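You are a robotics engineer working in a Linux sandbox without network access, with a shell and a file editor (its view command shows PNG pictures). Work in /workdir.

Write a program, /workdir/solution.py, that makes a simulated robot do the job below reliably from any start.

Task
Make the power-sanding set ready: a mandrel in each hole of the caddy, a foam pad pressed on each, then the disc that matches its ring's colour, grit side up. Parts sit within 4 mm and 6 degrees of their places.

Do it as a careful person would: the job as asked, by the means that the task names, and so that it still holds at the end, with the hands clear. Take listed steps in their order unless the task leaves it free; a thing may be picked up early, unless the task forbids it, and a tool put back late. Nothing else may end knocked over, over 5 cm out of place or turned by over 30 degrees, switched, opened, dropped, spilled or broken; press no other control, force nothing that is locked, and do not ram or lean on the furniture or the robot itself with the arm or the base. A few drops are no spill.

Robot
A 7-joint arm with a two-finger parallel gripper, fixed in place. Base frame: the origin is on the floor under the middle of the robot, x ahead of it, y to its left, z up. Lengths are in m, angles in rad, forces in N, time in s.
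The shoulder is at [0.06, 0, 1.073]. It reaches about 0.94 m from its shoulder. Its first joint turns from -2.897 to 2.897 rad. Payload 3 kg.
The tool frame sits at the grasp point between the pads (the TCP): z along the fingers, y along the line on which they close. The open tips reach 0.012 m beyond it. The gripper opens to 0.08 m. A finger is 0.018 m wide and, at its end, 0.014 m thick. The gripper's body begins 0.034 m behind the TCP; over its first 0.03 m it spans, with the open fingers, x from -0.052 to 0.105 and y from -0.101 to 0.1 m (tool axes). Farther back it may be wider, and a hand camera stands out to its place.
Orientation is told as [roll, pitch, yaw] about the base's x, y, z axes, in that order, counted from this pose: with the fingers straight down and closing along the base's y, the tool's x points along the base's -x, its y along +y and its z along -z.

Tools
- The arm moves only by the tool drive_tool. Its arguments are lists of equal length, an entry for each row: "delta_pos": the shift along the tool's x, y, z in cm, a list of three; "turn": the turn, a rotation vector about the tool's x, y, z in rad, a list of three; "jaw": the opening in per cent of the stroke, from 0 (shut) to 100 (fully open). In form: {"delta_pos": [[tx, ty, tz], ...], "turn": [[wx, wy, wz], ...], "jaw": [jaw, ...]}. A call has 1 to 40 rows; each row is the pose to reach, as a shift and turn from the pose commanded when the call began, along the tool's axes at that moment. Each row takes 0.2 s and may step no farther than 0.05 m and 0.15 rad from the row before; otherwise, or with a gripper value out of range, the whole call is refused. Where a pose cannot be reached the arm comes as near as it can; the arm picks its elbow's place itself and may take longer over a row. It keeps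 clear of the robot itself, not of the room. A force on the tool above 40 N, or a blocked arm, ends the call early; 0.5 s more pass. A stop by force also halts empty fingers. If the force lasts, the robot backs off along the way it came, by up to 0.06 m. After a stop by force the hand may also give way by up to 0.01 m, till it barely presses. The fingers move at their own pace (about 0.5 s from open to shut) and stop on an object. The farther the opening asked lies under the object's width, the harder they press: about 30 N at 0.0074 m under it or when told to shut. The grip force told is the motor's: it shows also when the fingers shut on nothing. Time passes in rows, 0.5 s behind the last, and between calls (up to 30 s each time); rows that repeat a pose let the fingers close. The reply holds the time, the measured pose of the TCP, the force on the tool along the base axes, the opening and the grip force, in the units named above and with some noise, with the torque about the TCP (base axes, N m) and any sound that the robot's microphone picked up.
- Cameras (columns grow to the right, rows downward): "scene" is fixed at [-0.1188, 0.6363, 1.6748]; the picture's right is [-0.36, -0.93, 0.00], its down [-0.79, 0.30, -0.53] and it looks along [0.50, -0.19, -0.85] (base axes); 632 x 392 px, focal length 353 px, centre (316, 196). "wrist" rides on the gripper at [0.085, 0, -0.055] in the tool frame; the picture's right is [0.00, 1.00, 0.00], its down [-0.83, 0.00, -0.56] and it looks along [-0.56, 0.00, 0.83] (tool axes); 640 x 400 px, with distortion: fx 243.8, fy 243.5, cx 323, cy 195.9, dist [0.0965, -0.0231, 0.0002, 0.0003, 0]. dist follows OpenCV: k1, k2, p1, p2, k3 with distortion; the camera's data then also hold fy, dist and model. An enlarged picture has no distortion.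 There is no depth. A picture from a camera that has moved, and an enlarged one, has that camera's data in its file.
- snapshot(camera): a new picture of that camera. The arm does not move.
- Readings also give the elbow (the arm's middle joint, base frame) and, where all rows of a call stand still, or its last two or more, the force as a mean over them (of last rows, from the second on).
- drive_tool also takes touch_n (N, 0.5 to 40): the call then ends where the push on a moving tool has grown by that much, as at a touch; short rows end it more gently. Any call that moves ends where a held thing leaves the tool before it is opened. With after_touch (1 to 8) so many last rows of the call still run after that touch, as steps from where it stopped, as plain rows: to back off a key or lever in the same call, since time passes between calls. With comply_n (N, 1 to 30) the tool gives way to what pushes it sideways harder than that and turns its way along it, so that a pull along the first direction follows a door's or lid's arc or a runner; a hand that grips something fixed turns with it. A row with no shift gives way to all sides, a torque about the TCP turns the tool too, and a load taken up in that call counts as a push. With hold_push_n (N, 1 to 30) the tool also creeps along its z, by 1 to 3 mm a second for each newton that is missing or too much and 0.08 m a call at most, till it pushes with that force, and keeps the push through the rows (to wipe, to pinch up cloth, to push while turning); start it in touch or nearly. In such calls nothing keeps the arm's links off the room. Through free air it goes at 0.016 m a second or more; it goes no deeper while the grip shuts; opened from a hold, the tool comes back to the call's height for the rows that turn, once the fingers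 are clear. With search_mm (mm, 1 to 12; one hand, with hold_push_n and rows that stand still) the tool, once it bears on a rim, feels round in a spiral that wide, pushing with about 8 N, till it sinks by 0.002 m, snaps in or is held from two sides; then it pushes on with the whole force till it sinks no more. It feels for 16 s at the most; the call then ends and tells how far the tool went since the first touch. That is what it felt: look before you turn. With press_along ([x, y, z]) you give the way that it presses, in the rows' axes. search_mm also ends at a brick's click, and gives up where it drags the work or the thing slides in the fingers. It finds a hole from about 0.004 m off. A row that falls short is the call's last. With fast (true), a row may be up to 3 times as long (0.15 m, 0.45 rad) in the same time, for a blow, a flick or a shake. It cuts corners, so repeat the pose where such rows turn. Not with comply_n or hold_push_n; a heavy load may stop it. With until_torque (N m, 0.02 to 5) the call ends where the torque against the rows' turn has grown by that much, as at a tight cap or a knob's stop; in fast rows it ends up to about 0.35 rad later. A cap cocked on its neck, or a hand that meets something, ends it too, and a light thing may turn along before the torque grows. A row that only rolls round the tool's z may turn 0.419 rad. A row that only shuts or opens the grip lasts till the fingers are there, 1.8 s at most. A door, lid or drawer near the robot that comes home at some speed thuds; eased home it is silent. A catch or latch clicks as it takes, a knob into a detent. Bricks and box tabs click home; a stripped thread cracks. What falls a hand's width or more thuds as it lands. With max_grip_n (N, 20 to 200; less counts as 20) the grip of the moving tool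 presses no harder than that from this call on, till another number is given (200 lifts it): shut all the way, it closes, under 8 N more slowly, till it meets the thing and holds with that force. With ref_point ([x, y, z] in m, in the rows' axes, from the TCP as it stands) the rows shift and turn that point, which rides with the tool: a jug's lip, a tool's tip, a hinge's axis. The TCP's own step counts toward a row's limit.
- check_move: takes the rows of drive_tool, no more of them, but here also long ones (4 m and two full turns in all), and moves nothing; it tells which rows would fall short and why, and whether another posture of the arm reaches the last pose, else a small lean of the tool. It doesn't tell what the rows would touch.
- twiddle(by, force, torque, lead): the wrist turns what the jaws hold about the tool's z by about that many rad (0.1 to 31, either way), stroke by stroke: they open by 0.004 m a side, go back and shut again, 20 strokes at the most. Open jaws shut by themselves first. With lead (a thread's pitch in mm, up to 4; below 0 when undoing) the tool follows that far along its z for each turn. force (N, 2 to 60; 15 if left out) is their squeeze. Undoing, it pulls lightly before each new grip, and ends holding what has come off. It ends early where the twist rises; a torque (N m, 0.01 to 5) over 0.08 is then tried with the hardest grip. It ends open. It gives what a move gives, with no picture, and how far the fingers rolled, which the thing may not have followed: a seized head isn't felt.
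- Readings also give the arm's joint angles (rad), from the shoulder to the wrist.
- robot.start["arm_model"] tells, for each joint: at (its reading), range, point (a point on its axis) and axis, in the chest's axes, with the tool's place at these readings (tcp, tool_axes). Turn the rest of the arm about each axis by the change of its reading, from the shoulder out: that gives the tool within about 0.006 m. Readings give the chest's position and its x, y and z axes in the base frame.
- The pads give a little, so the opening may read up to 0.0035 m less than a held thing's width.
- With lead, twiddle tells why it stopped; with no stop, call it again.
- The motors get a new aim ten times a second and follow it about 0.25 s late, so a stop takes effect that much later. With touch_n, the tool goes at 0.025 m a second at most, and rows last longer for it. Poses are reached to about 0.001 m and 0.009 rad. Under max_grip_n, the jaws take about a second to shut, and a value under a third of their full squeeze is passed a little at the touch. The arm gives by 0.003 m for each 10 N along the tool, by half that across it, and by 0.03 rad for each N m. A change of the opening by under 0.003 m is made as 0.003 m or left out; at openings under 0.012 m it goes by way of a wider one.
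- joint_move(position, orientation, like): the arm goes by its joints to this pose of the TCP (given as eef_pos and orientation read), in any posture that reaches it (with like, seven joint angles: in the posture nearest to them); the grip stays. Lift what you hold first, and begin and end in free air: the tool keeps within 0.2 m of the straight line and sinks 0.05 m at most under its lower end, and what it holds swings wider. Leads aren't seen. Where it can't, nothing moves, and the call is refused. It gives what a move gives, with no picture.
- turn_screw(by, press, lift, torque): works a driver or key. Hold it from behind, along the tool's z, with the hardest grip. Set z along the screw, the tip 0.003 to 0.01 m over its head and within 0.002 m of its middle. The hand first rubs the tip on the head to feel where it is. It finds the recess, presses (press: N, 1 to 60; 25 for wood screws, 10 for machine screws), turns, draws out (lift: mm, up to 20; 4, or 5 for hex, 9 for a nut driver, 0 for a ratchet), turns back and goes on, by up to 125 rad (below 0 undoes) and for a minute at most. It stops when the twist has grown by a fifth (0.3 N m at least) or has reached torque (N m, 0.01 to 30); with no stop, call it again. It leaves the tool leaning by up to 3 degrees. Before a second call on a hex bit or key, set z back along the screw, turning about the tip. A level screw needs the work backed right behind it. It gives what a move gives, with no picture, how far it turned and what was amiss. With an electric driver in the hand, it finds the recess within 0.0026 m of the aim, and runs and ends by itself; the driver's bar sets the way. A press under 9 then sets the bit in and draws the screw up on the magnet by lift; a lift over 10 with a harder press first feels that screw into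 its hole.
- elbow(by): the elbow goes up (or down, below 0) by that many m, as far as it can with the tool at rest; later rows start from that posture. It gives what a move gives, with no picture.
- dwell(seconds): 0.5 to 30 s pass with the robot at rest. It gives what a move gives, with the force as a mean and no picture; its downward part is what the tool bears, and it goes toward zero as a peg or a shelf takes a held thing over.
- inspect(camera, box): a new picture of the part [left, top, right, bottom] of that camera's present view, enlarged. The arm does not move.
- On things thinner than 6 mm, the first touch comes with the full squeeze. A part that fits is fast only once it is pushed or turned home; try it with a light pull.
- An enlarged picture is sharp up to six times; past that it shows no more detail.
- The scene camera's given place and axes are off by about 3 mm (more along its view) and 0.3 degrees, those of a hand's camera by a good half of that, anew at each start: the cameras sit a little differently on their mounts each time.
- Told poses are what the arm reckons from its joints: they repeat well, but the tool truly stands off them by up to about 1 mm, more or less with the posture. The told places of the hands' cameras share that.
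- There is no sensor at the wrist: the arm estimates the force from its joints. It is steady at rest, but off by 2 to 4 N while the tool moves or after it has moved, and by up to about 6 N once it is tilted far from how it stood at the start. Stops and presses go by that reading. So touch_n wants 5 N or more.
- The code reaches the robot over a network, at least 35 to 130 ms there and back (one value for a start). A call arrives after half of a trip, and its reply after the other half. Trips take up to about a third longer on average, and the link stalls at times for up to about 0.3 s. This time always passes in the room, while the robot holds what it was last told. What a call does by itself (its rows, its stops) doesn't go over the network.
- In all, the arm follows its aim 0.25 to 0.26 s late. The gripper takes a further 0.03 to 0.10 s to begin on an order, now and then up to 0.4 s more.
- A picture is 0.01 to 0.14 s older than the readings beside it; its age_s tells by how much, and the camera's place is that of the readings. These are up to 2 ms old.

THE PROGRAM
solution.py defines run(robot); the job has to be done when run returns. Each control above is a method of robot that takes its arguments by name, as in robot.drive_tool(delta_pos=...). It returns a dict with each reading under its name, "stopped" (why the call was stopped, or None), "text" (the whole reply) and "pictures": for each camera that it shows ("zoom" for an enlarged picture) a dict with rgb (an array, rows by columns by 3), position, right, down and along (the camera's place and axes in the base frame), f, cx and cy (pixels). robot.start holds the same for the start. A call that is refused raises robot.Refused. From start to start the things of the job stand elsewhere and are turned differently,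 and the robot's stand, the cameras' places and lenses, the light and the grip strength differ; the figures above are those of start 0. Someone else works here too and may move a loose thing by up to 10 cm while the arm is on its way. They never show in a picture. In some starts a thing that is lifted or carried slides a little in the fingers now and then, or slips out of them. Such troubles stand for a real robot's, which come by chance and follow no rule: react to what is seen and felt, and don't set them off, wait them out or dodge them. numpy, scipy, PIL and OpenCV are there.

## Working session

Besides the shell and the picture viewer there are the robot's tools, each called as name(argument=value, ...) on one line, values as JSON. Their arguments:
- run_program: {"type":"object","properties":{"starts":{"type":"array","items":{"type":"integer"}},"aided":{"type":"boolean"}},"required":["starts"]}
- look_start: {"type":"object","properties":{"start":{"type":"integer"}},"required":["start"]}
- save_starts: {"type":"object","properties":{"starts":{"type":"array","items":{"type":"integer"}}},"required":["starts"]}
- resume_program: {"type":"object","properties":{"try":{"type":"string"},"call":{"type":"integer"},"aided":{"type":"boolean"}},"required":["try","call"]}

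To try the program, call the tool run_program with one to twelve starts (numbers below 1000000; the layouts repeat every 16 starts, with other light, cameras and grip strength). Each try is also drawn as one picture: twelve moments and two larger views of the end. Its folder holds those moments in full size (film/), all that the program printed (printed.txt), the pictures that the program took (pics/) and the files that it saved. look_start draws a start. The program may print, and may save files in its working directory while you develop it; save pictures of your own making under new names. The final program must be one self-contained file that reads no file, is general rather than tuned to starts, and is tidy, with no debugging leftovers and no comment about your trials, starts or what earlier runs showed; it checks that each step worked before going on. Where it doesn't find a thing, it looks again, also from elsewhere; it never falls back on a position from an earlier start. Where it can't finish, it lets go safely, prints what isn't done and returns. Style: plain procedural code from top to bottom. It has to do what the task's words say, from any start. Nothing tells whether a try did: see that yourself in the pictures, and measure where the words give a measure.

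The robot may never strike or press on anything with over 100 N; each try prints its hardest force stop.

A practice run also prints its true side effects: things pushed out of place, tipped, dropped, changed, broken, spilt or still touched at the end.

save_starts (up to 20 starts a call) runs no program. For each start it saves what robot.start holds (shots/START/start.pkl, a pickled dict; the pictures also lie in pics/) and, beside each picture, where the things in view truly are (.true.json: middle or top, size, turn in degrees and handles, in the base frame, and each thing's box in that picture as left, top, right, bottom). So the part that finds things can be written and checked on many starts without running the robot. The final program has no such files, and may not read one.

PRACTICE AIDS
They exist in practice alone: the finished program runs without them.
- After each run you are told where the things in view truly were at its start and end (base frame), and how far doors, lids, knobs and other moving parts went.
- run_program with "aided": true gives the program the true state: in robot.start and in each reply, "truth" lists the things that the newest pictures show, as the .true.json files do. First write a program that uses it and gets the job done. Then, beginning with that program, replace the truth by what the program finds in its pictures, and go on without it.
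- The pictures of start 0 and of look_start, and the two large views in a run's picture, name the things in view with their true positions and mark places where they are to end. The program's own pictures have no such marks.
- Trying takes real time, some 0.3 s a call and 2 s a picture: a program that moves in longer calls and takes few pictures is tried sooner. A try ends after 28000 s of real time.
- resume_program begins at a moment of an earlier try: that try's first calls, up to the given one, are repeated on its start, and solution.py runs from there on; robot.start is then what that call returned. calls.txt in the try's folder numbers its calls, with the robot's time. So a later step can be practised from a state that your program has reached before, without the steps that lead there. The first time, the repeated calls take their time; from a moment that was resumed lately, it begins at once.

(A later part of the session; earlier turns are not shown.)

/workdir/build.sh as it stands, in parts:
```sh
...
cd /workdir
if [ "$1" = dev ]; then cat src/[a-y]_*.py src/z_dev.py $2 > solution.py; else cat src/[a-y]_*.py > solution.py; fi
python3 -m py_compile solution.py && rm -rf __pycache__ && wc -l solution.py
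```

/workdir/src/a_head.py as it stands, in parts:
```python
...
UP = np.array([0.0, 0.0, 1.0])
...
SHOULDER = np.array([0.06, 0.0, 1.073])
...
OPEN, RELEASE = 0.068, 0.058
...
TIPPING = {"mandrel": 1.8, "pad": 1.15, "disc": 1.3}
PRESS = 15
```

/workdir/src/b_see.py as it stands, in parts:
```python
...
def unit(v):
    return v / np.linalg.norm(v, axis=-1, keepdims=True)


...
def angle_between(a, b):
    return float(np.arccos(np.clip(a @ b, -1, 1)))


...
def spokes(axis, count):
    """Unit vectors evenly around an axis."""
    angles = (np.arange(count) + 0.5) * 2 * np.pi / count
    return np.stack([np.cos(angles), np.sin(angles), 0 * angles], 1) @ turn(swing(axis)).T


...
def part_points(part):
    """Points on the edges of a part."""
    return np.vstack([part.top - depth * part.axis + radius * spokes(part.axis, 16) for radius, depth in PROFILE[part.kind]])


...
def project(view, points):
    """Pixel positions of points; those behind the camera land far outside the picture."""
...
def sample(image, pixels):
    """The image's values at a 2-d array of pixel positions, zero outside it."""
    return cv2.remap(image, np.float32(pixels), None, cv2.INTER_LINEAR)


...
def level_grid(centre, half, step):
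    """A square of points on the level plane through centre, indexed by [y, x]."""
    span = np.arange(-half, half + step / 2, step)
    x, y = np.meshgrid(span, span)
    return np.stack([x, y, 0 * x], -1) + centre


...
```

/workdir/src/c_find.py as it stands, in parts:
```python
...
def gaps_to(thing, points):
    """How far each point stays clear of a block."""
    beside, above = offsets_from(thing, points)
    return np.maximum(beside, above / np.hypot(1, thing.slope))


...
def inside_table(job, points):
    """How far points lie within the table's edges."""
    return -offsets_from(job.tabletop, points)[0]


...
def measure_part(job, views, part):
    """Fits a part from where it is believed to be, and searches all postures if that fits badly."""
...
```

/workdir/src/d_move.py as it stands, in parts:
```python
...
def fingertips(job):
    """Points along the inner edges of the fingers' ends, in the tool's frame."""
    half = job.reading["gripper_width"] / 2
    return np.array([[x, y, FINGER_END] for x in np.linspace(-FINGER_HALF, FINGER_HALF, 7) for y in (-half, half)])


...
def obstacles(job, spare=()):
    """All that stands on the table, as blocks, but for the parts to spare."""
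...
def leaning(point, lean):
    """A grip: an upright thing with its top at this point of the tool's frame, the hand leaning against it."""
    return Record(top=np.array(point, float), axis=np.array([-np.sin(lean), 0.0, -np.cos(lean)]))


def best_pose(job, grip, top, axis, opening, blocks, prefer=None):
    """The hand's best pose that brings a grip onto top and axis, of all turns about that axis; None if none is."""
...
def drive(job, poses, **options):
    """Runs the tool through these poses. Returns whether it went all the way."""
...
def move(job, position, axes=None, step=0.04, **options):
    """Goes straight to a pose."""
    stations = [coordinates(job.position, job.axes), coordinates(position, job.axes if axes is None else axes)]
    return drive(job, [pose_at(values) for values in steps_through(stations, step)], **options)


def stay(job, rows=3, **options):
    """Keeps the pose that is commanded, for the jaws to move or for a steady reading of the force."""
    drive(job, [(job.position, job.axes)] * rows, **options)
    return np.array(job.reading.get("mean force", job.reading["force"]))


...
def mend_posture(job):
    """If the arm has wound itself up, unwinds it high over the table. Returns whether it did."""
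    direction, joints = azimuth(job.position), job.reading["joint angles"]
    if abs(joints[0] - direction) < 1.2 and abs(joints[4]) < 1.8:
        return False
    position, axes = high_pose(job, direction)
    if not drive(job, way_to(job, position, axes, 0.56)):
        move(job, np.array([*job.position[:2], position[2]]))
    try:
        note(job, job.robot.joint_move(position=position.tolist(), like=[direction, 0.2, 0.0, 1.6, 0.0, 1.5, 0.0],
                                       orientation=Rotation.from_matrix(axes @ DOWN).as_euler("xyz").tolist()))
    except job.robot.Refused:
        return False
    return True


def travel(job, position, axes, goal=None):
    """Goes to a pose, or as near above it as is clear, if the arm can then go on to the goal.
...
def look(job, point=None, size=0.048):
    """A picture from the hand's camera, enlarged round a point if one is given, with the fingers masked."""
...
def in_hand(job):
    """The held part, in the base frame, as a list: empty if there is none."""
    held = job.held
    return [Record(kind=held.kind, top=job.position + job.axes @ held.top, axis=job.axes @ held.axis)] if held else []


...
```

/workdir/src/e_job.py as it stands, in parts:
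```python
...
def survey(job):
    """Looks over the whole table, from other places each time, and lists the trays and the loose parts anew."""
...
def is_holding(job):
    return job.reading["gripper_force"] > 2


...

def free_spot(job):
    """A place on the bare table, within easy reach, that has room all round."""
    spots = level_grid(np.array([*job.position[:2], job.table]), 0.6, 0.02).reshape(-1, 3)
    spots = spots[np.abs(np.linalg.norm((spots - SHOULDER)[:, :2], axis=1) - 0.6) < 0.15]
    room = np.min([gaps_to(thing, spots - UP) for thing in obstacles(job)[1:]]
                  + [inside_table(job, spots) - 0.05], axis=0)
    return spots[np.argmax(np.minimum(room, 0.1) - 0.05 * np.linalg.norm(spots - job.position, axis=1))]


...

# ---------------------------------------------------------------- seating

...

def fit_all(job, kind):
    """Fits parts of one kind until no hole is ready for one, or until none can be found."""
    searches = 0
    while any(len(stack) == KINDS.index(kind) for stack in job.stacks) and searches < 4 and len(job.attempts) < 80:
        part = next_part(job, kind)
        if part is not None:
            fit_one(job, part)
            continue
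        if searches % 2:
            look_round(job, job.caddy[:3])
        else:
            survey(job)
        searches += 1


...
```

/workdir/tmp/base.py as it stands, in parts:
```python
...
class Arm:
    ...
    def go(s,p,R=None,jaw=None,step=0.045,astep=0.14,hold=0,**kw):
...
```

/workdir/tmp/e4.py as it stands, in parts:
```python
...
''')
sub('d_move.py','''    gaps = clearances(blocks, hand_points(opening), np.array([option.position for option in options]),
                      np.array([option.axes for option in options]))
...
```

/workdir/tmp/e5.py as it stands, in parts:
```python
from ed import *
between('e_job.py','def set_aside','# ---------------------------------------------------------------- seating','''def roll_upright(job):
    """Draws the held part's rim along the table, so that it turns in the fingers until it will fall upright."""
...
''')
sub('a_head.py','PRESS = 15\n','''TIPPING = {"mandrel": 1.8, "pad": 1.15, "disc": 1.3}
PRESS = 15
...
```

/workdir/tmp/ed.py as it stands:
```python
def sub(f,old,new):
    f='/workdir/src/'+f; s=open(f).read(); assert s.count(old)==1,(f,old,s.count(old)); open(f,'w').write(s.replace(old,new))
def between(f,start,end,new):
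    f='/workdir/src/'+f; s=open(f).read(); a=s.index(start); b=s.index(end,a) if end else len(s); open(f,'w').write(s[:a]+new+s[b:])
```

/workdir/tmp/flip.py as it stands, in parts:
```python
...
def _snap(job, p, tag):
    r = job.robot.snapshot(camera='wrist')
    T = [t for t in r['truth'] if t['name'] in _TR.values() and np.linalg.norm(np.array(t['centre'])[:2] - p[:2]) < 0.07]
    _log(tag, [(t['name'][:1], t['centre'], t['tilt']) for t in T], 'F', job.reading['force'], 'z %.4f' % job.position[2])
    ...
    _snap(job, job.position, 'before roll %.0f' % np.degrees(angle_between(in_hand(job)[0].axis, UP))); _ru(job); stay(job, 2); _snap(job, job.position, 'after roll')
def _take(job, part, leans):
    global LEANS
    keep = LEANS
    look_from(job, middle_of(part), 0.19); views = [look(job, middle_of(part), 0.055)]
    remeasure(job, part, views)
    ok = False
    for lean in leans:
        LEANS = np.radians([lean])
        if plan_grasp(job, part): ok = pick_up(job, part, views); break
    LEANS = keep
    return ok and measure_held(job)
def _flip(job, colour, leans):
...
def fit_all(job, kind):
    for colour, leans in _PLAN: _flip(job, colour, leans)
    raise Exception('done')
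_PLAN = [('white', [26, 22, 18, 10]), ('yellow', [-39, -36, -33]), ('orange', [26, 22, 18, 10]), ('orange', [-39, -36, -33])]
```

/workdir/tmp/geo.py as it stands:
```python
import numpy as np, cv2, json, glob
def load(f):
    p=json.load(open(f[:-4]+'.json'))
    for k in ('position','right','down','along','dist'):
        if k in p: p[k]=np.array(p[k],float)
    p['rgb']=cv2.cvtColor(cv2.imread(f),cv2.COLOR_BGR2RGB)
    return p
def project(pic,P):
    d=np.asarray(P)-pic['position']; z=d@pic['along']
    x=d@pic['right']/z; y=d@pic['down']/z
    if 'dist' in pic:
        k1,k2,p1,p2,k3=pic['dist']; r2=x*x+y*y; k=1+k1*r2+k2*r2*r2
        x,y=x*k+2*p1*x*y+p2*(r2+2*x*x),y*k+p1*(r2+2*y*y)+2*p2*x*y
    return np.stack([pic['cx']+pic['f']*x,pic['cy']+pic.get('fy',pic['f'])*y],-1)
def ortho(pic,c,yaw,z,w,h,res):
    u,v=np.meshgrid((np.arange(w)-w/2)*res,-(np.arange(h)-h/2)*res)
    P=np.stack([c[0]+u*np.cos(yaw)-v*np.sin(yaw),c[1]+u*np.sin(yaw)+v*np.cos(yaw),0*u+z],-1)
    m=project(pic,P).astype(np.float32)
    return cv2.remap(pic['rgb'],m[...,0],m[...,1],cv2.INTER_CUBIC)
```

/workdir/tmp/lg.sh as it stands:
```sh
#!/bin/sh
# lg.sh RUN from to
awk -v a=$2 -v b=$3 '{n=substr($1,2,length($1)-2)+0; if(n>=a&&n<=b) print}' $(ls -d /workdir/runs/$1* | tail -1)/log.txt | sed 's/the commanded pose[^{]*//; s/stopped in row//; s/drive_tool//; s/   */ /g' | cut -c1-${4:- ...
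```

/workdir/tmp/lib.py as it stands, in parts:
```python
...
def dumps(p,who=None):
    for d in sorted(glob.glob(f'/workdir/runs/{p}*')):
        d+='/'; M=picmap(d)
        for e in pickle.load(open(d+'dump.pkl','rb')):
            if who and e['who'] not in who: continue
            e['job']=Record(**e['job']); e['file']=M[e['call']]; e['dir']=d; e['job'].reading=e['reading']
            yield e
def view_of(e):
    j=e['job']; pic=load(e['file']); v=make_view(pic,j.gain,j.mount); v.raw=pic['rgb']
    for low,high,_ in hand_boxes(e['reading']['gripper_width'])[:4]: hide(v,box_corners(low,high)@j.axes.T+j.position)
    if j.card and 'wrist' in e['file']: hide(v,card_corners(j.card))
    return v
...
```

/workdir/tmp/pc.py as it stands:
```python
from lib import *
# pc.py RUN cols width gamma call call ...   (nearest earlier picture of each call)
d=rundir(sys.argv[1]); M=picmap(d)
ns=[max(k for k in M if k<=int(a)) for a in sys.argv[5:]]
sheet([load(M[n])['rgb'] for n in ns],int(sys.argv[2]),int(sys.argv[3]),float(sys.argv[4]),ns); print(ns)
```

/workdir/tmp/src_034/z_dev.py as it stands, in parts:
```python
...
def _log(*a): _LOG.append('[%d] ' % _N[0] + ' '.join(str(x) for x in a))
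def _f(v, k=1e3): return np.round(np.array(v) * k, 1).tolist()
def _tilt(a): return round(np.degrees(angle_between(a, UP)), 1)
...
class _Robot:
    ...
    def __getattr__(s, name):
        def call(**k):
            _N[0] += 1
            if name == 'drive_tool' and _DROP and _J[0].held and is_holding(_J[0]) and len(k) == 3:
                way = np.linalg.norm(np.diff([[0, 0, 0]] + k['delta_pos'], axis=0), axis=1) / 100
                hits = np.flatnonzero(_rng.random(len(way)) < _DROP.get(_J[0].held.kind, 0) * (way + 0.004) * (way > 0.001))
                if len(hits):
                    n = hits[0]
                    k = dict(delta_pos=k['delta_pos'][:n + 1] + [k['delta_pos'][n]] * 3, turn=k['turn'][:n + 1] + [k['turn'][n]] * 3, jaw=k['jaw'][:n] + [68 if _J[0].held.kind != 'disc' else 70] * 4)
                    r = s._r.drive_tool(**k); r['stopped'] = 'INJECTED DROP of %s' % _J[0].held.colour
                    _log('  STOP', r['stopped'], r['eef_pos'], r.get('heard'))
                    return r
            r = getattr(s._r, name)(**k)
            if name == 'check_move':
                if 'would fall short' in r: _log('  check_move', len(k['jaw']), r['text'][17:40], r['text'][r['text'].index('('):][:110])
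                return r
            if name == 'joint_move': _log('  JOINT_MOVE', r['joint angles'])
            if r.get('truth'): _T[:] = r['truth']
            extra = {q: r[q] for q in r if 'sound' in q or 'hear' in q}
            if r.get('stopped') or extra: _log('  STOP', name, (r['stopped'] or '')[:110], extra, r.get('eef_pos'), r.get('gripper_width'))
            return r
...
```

View /workdir/tmp/a.png

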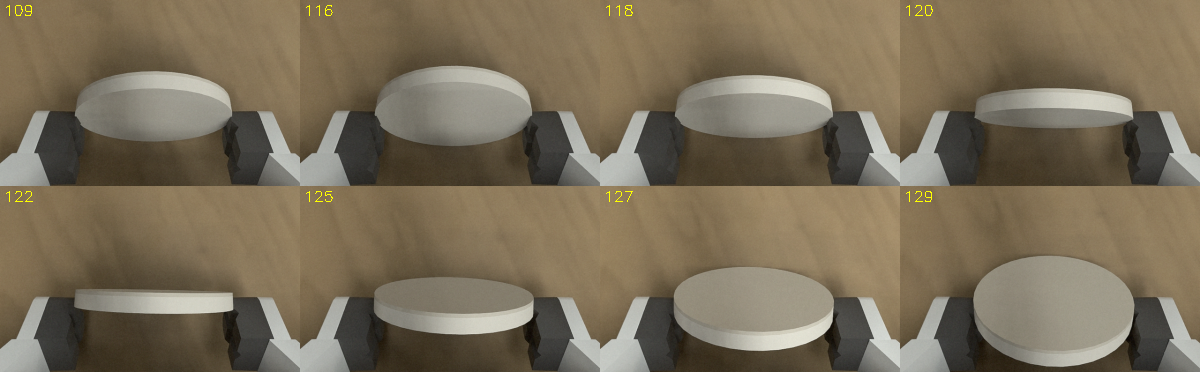

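```bash
cd /workdir/tmp; cat > e6.py <<'EOF'
from ed import *
between('e_job.py','def free_spot','# ---------------------------------------------------------------- seating','''def free_spots(job):
    """Places on the bare table, within easy reach, that have room all round: the best and nearest first."""
    spots = level_grid(np.array([*job.position[:2], job.table]), 0.8, 0.04).reshape(-1, 3)
    spots = spots[np.abs(np.linalg.norm((spots - SHOULDER)[:, :2], axis=1) - 0.6) < 0.15]
    room = np.min([gaps_to(thing, spots - UP) for thing in obstacles(job)[1:]] + [inside_table(job, spots) - 0.05]
                  + [np.linalg.norm(spots - pose.position, axis=1) for pose in job.out_of_reach], axis=0)
    order = np.argsort(0.05 * np.linalg.norm(spots - job.position, axis=1) - np.minimum(room, 0.08))
    return spots[order[room[order] > 0.045][:16]]


def plan_setting_down(job):
    """A pose in which the held part touches a free spot, as nearly upright as the hand can turn it; or None."""
    points, spots = np.vstack([part_points(job.held), fingertips(job)]), free_spots(job)
    grips = [leaning(np.zeros(3), lean) for lean in np.radians(np.arange(-57, 45, 3))]
    for grip in sorted(grips, key=lambda grip: angle_between(grip.axis, job.held.axis)):
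        grip.top = points[np.argmin(points @ grip.axis)]
        overturned = angle_between(grip.axis, job.held.axis) > TIPPING[job.held.kind]
        for spot in spots:
            pose = best_pose(job, grip, spot + 0.001 * UP, UP, RELEASE, obstacles(job))
            if pose and pose.gap > ROLL_PUSH * overturned:
                return pose
    return None


def set_aside(job):
    """Sets the held part down on a free spot and lets go.

    If it would fall on its back, its rim is first drawn along the table, so that it rolls over in the fingers.
    """
    for _ in range(4):
        pose = is_holding(job) and plan_setting_down(job)
        if not pose or travel(job, pose.position + 0.02 * UP, pose.axes, pose):
            break
    part = in_hand(job)[0]
    rest = job.position + (job.table - min(part_points(part)[:, 2].min(), job.position[2] - 0.008)) * UP
    if is_holding(job):
        move(job, rest, step=0.01, touch_n=8)
    if is_holding(job) and job.position[2] < rest[2] + 0.002 and angle_between(part.axis, UP) > TIPPING[part.kind]:
        ahead = -unit(part.axis * [1, 1, 0])
        drive(job, [(rest - ROLL_PUSH * UP + shift * ahead, job.axes) for shift in np.arange(0.004, 0.04, 0.003)])
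    let_go(job)


''')
sub('a_head.py','PRESS = 15\n','''ROLL_PUSH = 0.004
PRESS = 15
''')
sub('d_move.py','''    if abs(joints[0] - direction) < 1.2 and abs(joints[4]) < 1.8:''','''    if job.held or (abs(joints[0] - direction) < 1.2 and abs(joints[4]) < 1.8):''')
sub('d_move.py','"""If the arm has wound itself up, unwinds it high over the table. Returns whether it did."""','"""If the empty arm has wound itself up, unwinds it high over the table. Returns whether it did."""')
sub('z_dev.py','''            r = getattr(s._r, name)(**k)
''','''            try: r = getattr(s._r, name)(**k)
            except s.Refused as e:
                _log('  REFUSED FAILED', name, str(e)[:100]); raise
''')
EOF
python3 e6.py; python3 - <<'EOF'
s=open('flip.py').read()
a=s.index('_ru = '); b=s.index('def _take')
s=s[:a]+'''_lg = let_go
def let_go(job):
    if job.held: stay(job, 2); _snap(job, job.position, 'before letting go; set down at %.0f' % np.degrees(angle_between(in_hand(job)[0].axis, UP))); look(job, job.position, .04)
    _lg(job)
'''+s[b:]
s=s[:s.index('_PLAN = ')]+"_PLAN = [('white', [22, 18, 10]), ('yellow', [-39, -36, -33]), ('red', [10]), ('orange', [22, 18, 10]), ('orange', [-39, -36, -33]), ('orange', [10])]\n"
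s=s.replace("    raise Exception('done')","    survey(job); _log('SURVEY', [(p.colour, _f(p.top), _tilt(p.axis), round(p.share, 2)) for p in job.loose if p.kind != 'mandrel']); raise SystemExit")
s=s.replace("    for colour, leans in _PLAN: _flip(job, colour, leans)","    for colour, leans in _PLAN: mend_posture(job); _flip(job, colour, leans)")
s=s.replace("raise SystemExit","KINDS_DONE.append(1)").replace("def fit_all(job, kind):\n","KINDS_DONE = []\ndef fit_all(job, kind):\n    if KINDS_DONE: return\n")
open('flip.py','w').write(s)
EOF
cd ..; ./build.sh dev tmp/flip.py
```

```text
1684 solution.py
```

run_program(starts=[212], aided=true)

```text
start 212: the program ran to its end; ended at 422 s after 339 calls; force stops 0; side effects: none; picture: runs/041_start212/film.png
truly, at the start (base frame, m): mandrel caddy middle [0.479, 0.303, 0.758], turned 140.0 degrees; sanding mandrel middle [0.314, 0.728, 0.763], turned -10.0 degrees; foam pad middle [0.569, 0.103, 0.754], turned 38.0 degrees; abrasive disc middle [0.826, 0.249, 0.76], turned -45.0 degrees; sanding mandrel middle [0.387, 0.509, 0.772], turned 156.0 degrees; foam pad middle [0.665, 0.088, 0.755], turned -45.0 degrees; abrasive disc middle [0.714, 0.253, 0.76], turned -45.0 degrees; sanding mandrel middle [0.257, 0.649, 0.763], turned -58.0 degrees; foam pad middle [0.724, -0.066, 0.746], turned 150.0 degrees; abrasive disc middle [0.884, 0.191, 0.76], turned -45.0 degrees; sanding mandrel middle [0.175, 0.488, 0.763], turned -70.0 degrees; foam pad middle [0.684, 0.0, 0.755], turned -51.0 degrees; abrasive disc middle [0.83, 0.138, 0.76], turned -45.0 degrees; sanding mandrel middle [0.398, 0.669, 0.772], turned -44.0 degrees; foam pad middle [0.718, 0.142, 0.755], turned -45.0 degrees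; abrasive disc middle [0.772, 0.195, 0.76], turned -45.0 degrees
truly, at the end (base frame, m): mandrel caddy middle [0.471, 0.299, 0.758], turned 137.0 degrees; sanding mandrel middle [0.314, 0.728, 0.763], turned -10.0 degrees; foam pad middle [0.656, 0.366, 0.765], turned 128.0 degrees; abrasive disc middle [0.567, 0.516, 0.742], turned 31.0 degrees; sanding mandrel middle [0.387, 0.509, 0.772], turned 156.0 degrees; foam pad middle [0.181, 0.699, 0.765], turned 8.0 degrees; abrasive disc middle [0.612, 0.398, 0.742], turned -52.0 degrees; sanding mandrel middle [0.257, 0.649, 0.763], turned -58.0 degrees; foam pad middle [0.724, -0.066, 0.746], turned 150.0 degrees; abrasive disc middle [0.884, 0.191, 0.76], turned -45.0 degrees; sanding mandrel middle [0.175, 0.488, 0.763], turned -70.0 degrees; foam pad middle [0.809, 0.003, 0.746], turned 45.0 degrees; abrasive disc middle [0.83, 0.138, 0.76], turned -45.0 degrees; sanding mandrel middle [0.398, 0.669, 0.772], turned -44.0 degrees; foam pad middle [0.718, 0.142, 0.755], turned -45.0 degrees; abrasive disc middle [0.772, 0.196, 0.76], turned -45.0 degrees
Not done: the red ring lacks its mandrel, pad, disc.
Not done: the yellow ring lacks its mandrel, pad, disc.
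Not done: the green ring lacks its mandrel, pad, disc.
Not done: the blue ring lacks its mandrel, pad, disc.
Not done: the purple ring lacks its mandrel, pad, disc.
Not done: the white ring lacks its mandrel, pad, disc.
```

```bash
cd /workdir/tmp; ./lg.sh 041 40 999 200 | grep "before\|END\|no take\|FAILED\|Error\|thud" | head -40
```

```text
[60] before letting go; set down at 1 [] F [1.0, 0.7, 1.4] z 0.7522
[95] before letting go; set down at 107 [] F [1.1, 0.8, 0.4] z 0.7630
[102] END white [] F [-0.5, -0.6, -0.7] z 0.8603
[127] before letting go; set down at 1 [('a', [0.612, 0.398, 0.747], 1)] F [-0.1, -0.2, 1.6] z 0.7522
[148] no take
[176] before letting go; set down at 1 [('a', [0.568, 0.473, 0.743], 1)] F [1.3, 1.3, 2.3] z 0.7536
[211] before letting go; set down at 123 [('a', [0.576, 0.513, 0.76], 135)] F [-0.4, -0.5, 0.8] z 0.7615
[218] END red [('a', [0.567, 0.516, 0.742], 180)] F [1.0, 0.3, -0.2] z 0.8633
[244] before letting go; set down at 111 [('f', [0.661, 0.369, 0.772], 78), ('a', [0.612, 0.398, 0.742], 0)] F [11.1, 7.2, 16.5] z 0.7771
[251] END orange [('f', [0.656, 0.366, 0.765], 90), ('a', [0.612, 0.398, 0.742], 0)] F [1.2, -0.1, 0.0] z 0.8634
[277] before letting go; set down at 111 [('f', [0.181, 0.698, 0.765], 90)] F [1.2, 2.5, 3.3] z 0.7715
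[284] END orange [('f', [0.181, 0.699, 0.765], 90)] F [-0.1, 0.5, -0.5] z 0.8627
[311] before letting go; set down at 125 [('f', [0.809, -0.014, 0.765], 118)] F [-2.0, -1.2, 3.7] z 0.7665
[318] END orange [('f', [0.809, 0.003, 0.746], 180)] F [1.0, 0.7, 0.2] z 0.8631
```

```bash
cd /workdir/tmp; grep SURVEY ../runs/041*/log.txt | sed 's/np.float64//g' | cut -c1-900; python3 pc.py 041 4 400 1 101 103 106 44 217 219 222 250 317 319 322 339
```

```text
[337] SURVEY [('orange', [725.2, -67.1, 757.3], (15.3), (0.91)), ('orange', [735.7, 51.2, 754.4], (2.6), (1.0)), ('orange', [718.2, 141.4, 759.6], (2.8), (1.0)), ('orange', [651.3, 361.7, 764.2], (91.4), (0.98)), ('orange', [181.8, 692.3, 764.2], (91.0), (0.98)), ('yellow', [611.8, 398.2, 746.9], (5.8), (1.0)), ('blue', [831.6, 137.0, 759.7], (1.9), (1.0)), ('white', [810.9, 0.4, 747.3], (6.9), (0.97)), ('white', [567.6, 515.1, 746.7], (5.4), (1.0)), ('white', [111.0, 632.5, 748.2], (4.2), (1.0)), ('green', [886.0, 191.4, 759.9], (2.6), (0.99)), ('purple', [773.0, 195.5, 758.8], (0.6), (1.0))]
[101, 103, 106, 43, 217, 219, 222, 250, 317, 319, 322, 337]
```

View /workdir/tmp/a.png

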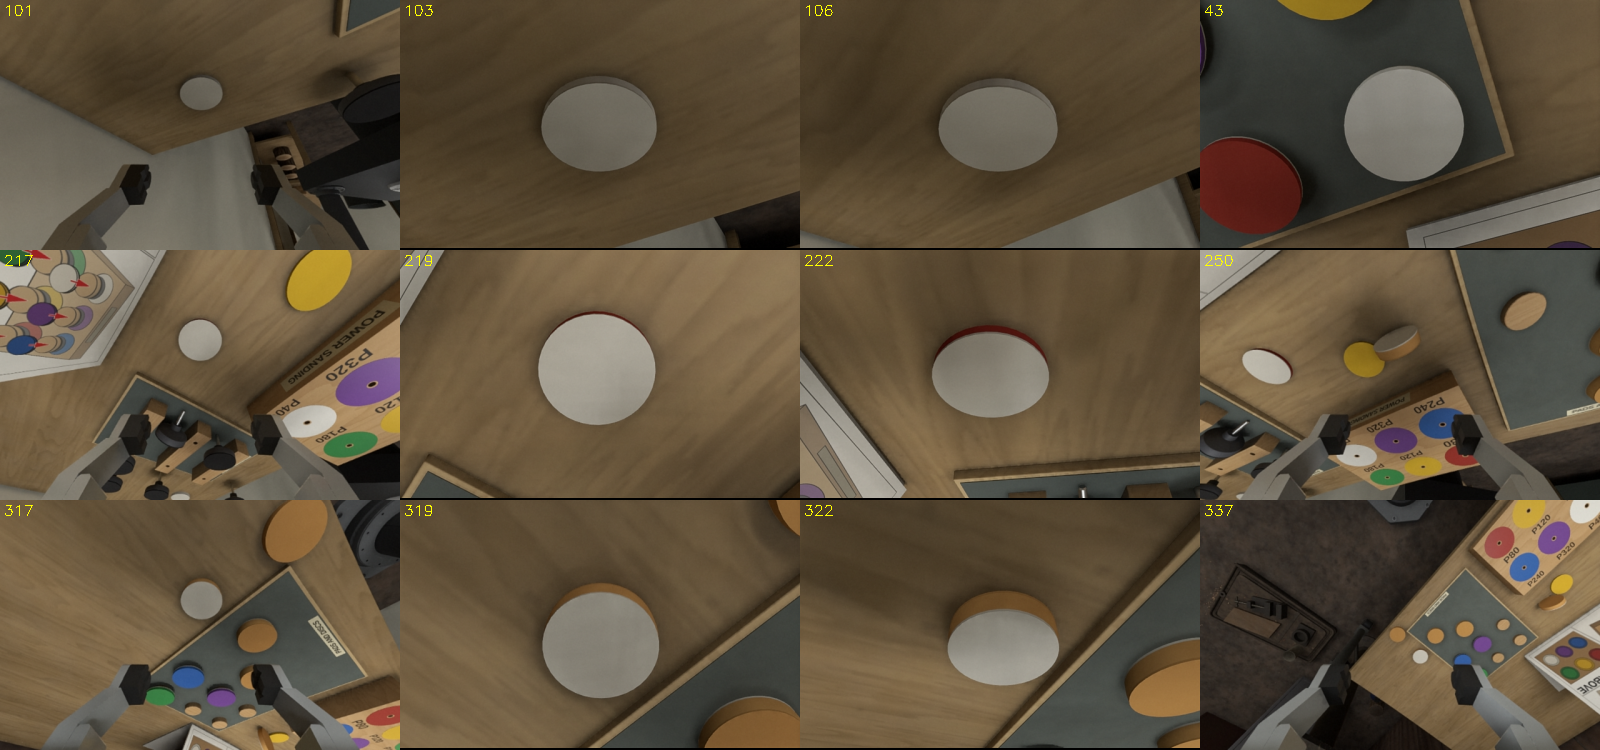

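```bash
cd /workdir/tmp; cat > t18.py <<'EOF'
from lib import *
def prof(v,fit):
    s=spokes(fit.axis,72); to=unit(v.eye-fit.top); s=s[np.argsort(-s@to)[:16]]
    D=np.arange(-.0006,.0058,.0004)
    P=fit.top+.026*s-D[:,None,None]*fit.axis
    t=sample(v.tones,project(v,P))[...,0]; t=np.median(t/t[7],axis=1)
    return np.degrees(angle_between(to,fit.axis)),t
for run,calls in (('041',[103,106]),):
  for e in dumps(run):
    if e['call'] in calls:
        v=view_of(e); p=Record(kind='disc',colour='white',top=np.array([.111,.6325,.745]),axis=UP); f=measure_part(e['job'],[v],p); a,t=prof(v,f); print('FLIP %.2f %2.0f'%(f.share,a),np.int32(t*100))
for dd in sorted(glob.glob('/workdir/runs/035*'))[:9]:
  n=0
  for e in dumps(os.path.basename(dd),['reach_for']):
    j=e['job']; W=[p for p in j.loose if p.colour=='white' and np.linalg.norm((p.top-j.position)[:2])<.045]
    if W and n<2:
        n+=1; v=view_of(e); f=measure_part(j,[v],W[0]); a,t=prof(v,f); print('up   %.2f %2.0f'%(f.share,a),np.int32(t*100))
EOF
python3 t18.py
```

```text
FLIP 0.90 42 [157 139 111  95  94  97  99 100 100  99 100 100  98  93  83  71]
FLIP 0.91 46 [147 130 103  92  94  98  99 100 100  99 100 100  99  93  79  66]
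up   0.94 29 [132 126 117 108 103 101 100 100  99  98  96  93  87  79  70  60]
up   0.93 45 [123 117 108 102 100  99  99 100 100  99  98  95  90  81  66  48]
up   0.92 28 [116 112 108 104 101 100 100 100  99  99  97  94  88  80  69  60]
up   0.91 44 [110 107 103 100  99 100 100 100  99  99  98  95  90  81  65  48]
up   0.94 28 [115 112 107 103 101 100 100 100  99  99  98  94  89  80  70  58]
up   0.91 45 [109 106 102 100  99  99  99 100 100 100  99  96  91  82  64  45]
up   0.92 28 [121 116 110 105 102 101 100 100  99  98  97  93  87  79  70  58]
up   0.92 45 [111 108 104 101 100 100  99 100 100  99  98  95  90  81  65  49]
up   0.94 28 [112 109 106 102 101 100 100 100  99  99  98  95  89  79  68  56]
up   0.92 44 [108 105 102 100  99  99  99 100 100  99  98  96  91  82  65  45]
up   0.91 28 [114 110 106 103 101 100 100 100  99  99  97  94  88  80  69  58]
up   0.89 45 [109 106 102 100  99  99 100 100 100  99  99  96  90  81  64  47]
up   0.94 29 [113 109 106 104 101 100 100 100  99  98  97  93  87  79  69  59]
up   0.91 44 [109 106 103 100  99  99  99 100 100  99  98  95  89  80  65  50]
up   0.92 28 [184 163 137 116 104 100 100 100 100  99  98  95  90  81  70  61]
up   0.91 44 [177 155 121 104  99  99  99 100 100  99  98  95  90  81  64  46]
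up   0.94 28 [111 108 105 102 101 100 100 100  99  99  97  94  88  79  69  57]
up   0.90 45 [106 103 102 100 100 100  99 100 100 100  99  96  91  81  64  46]
```

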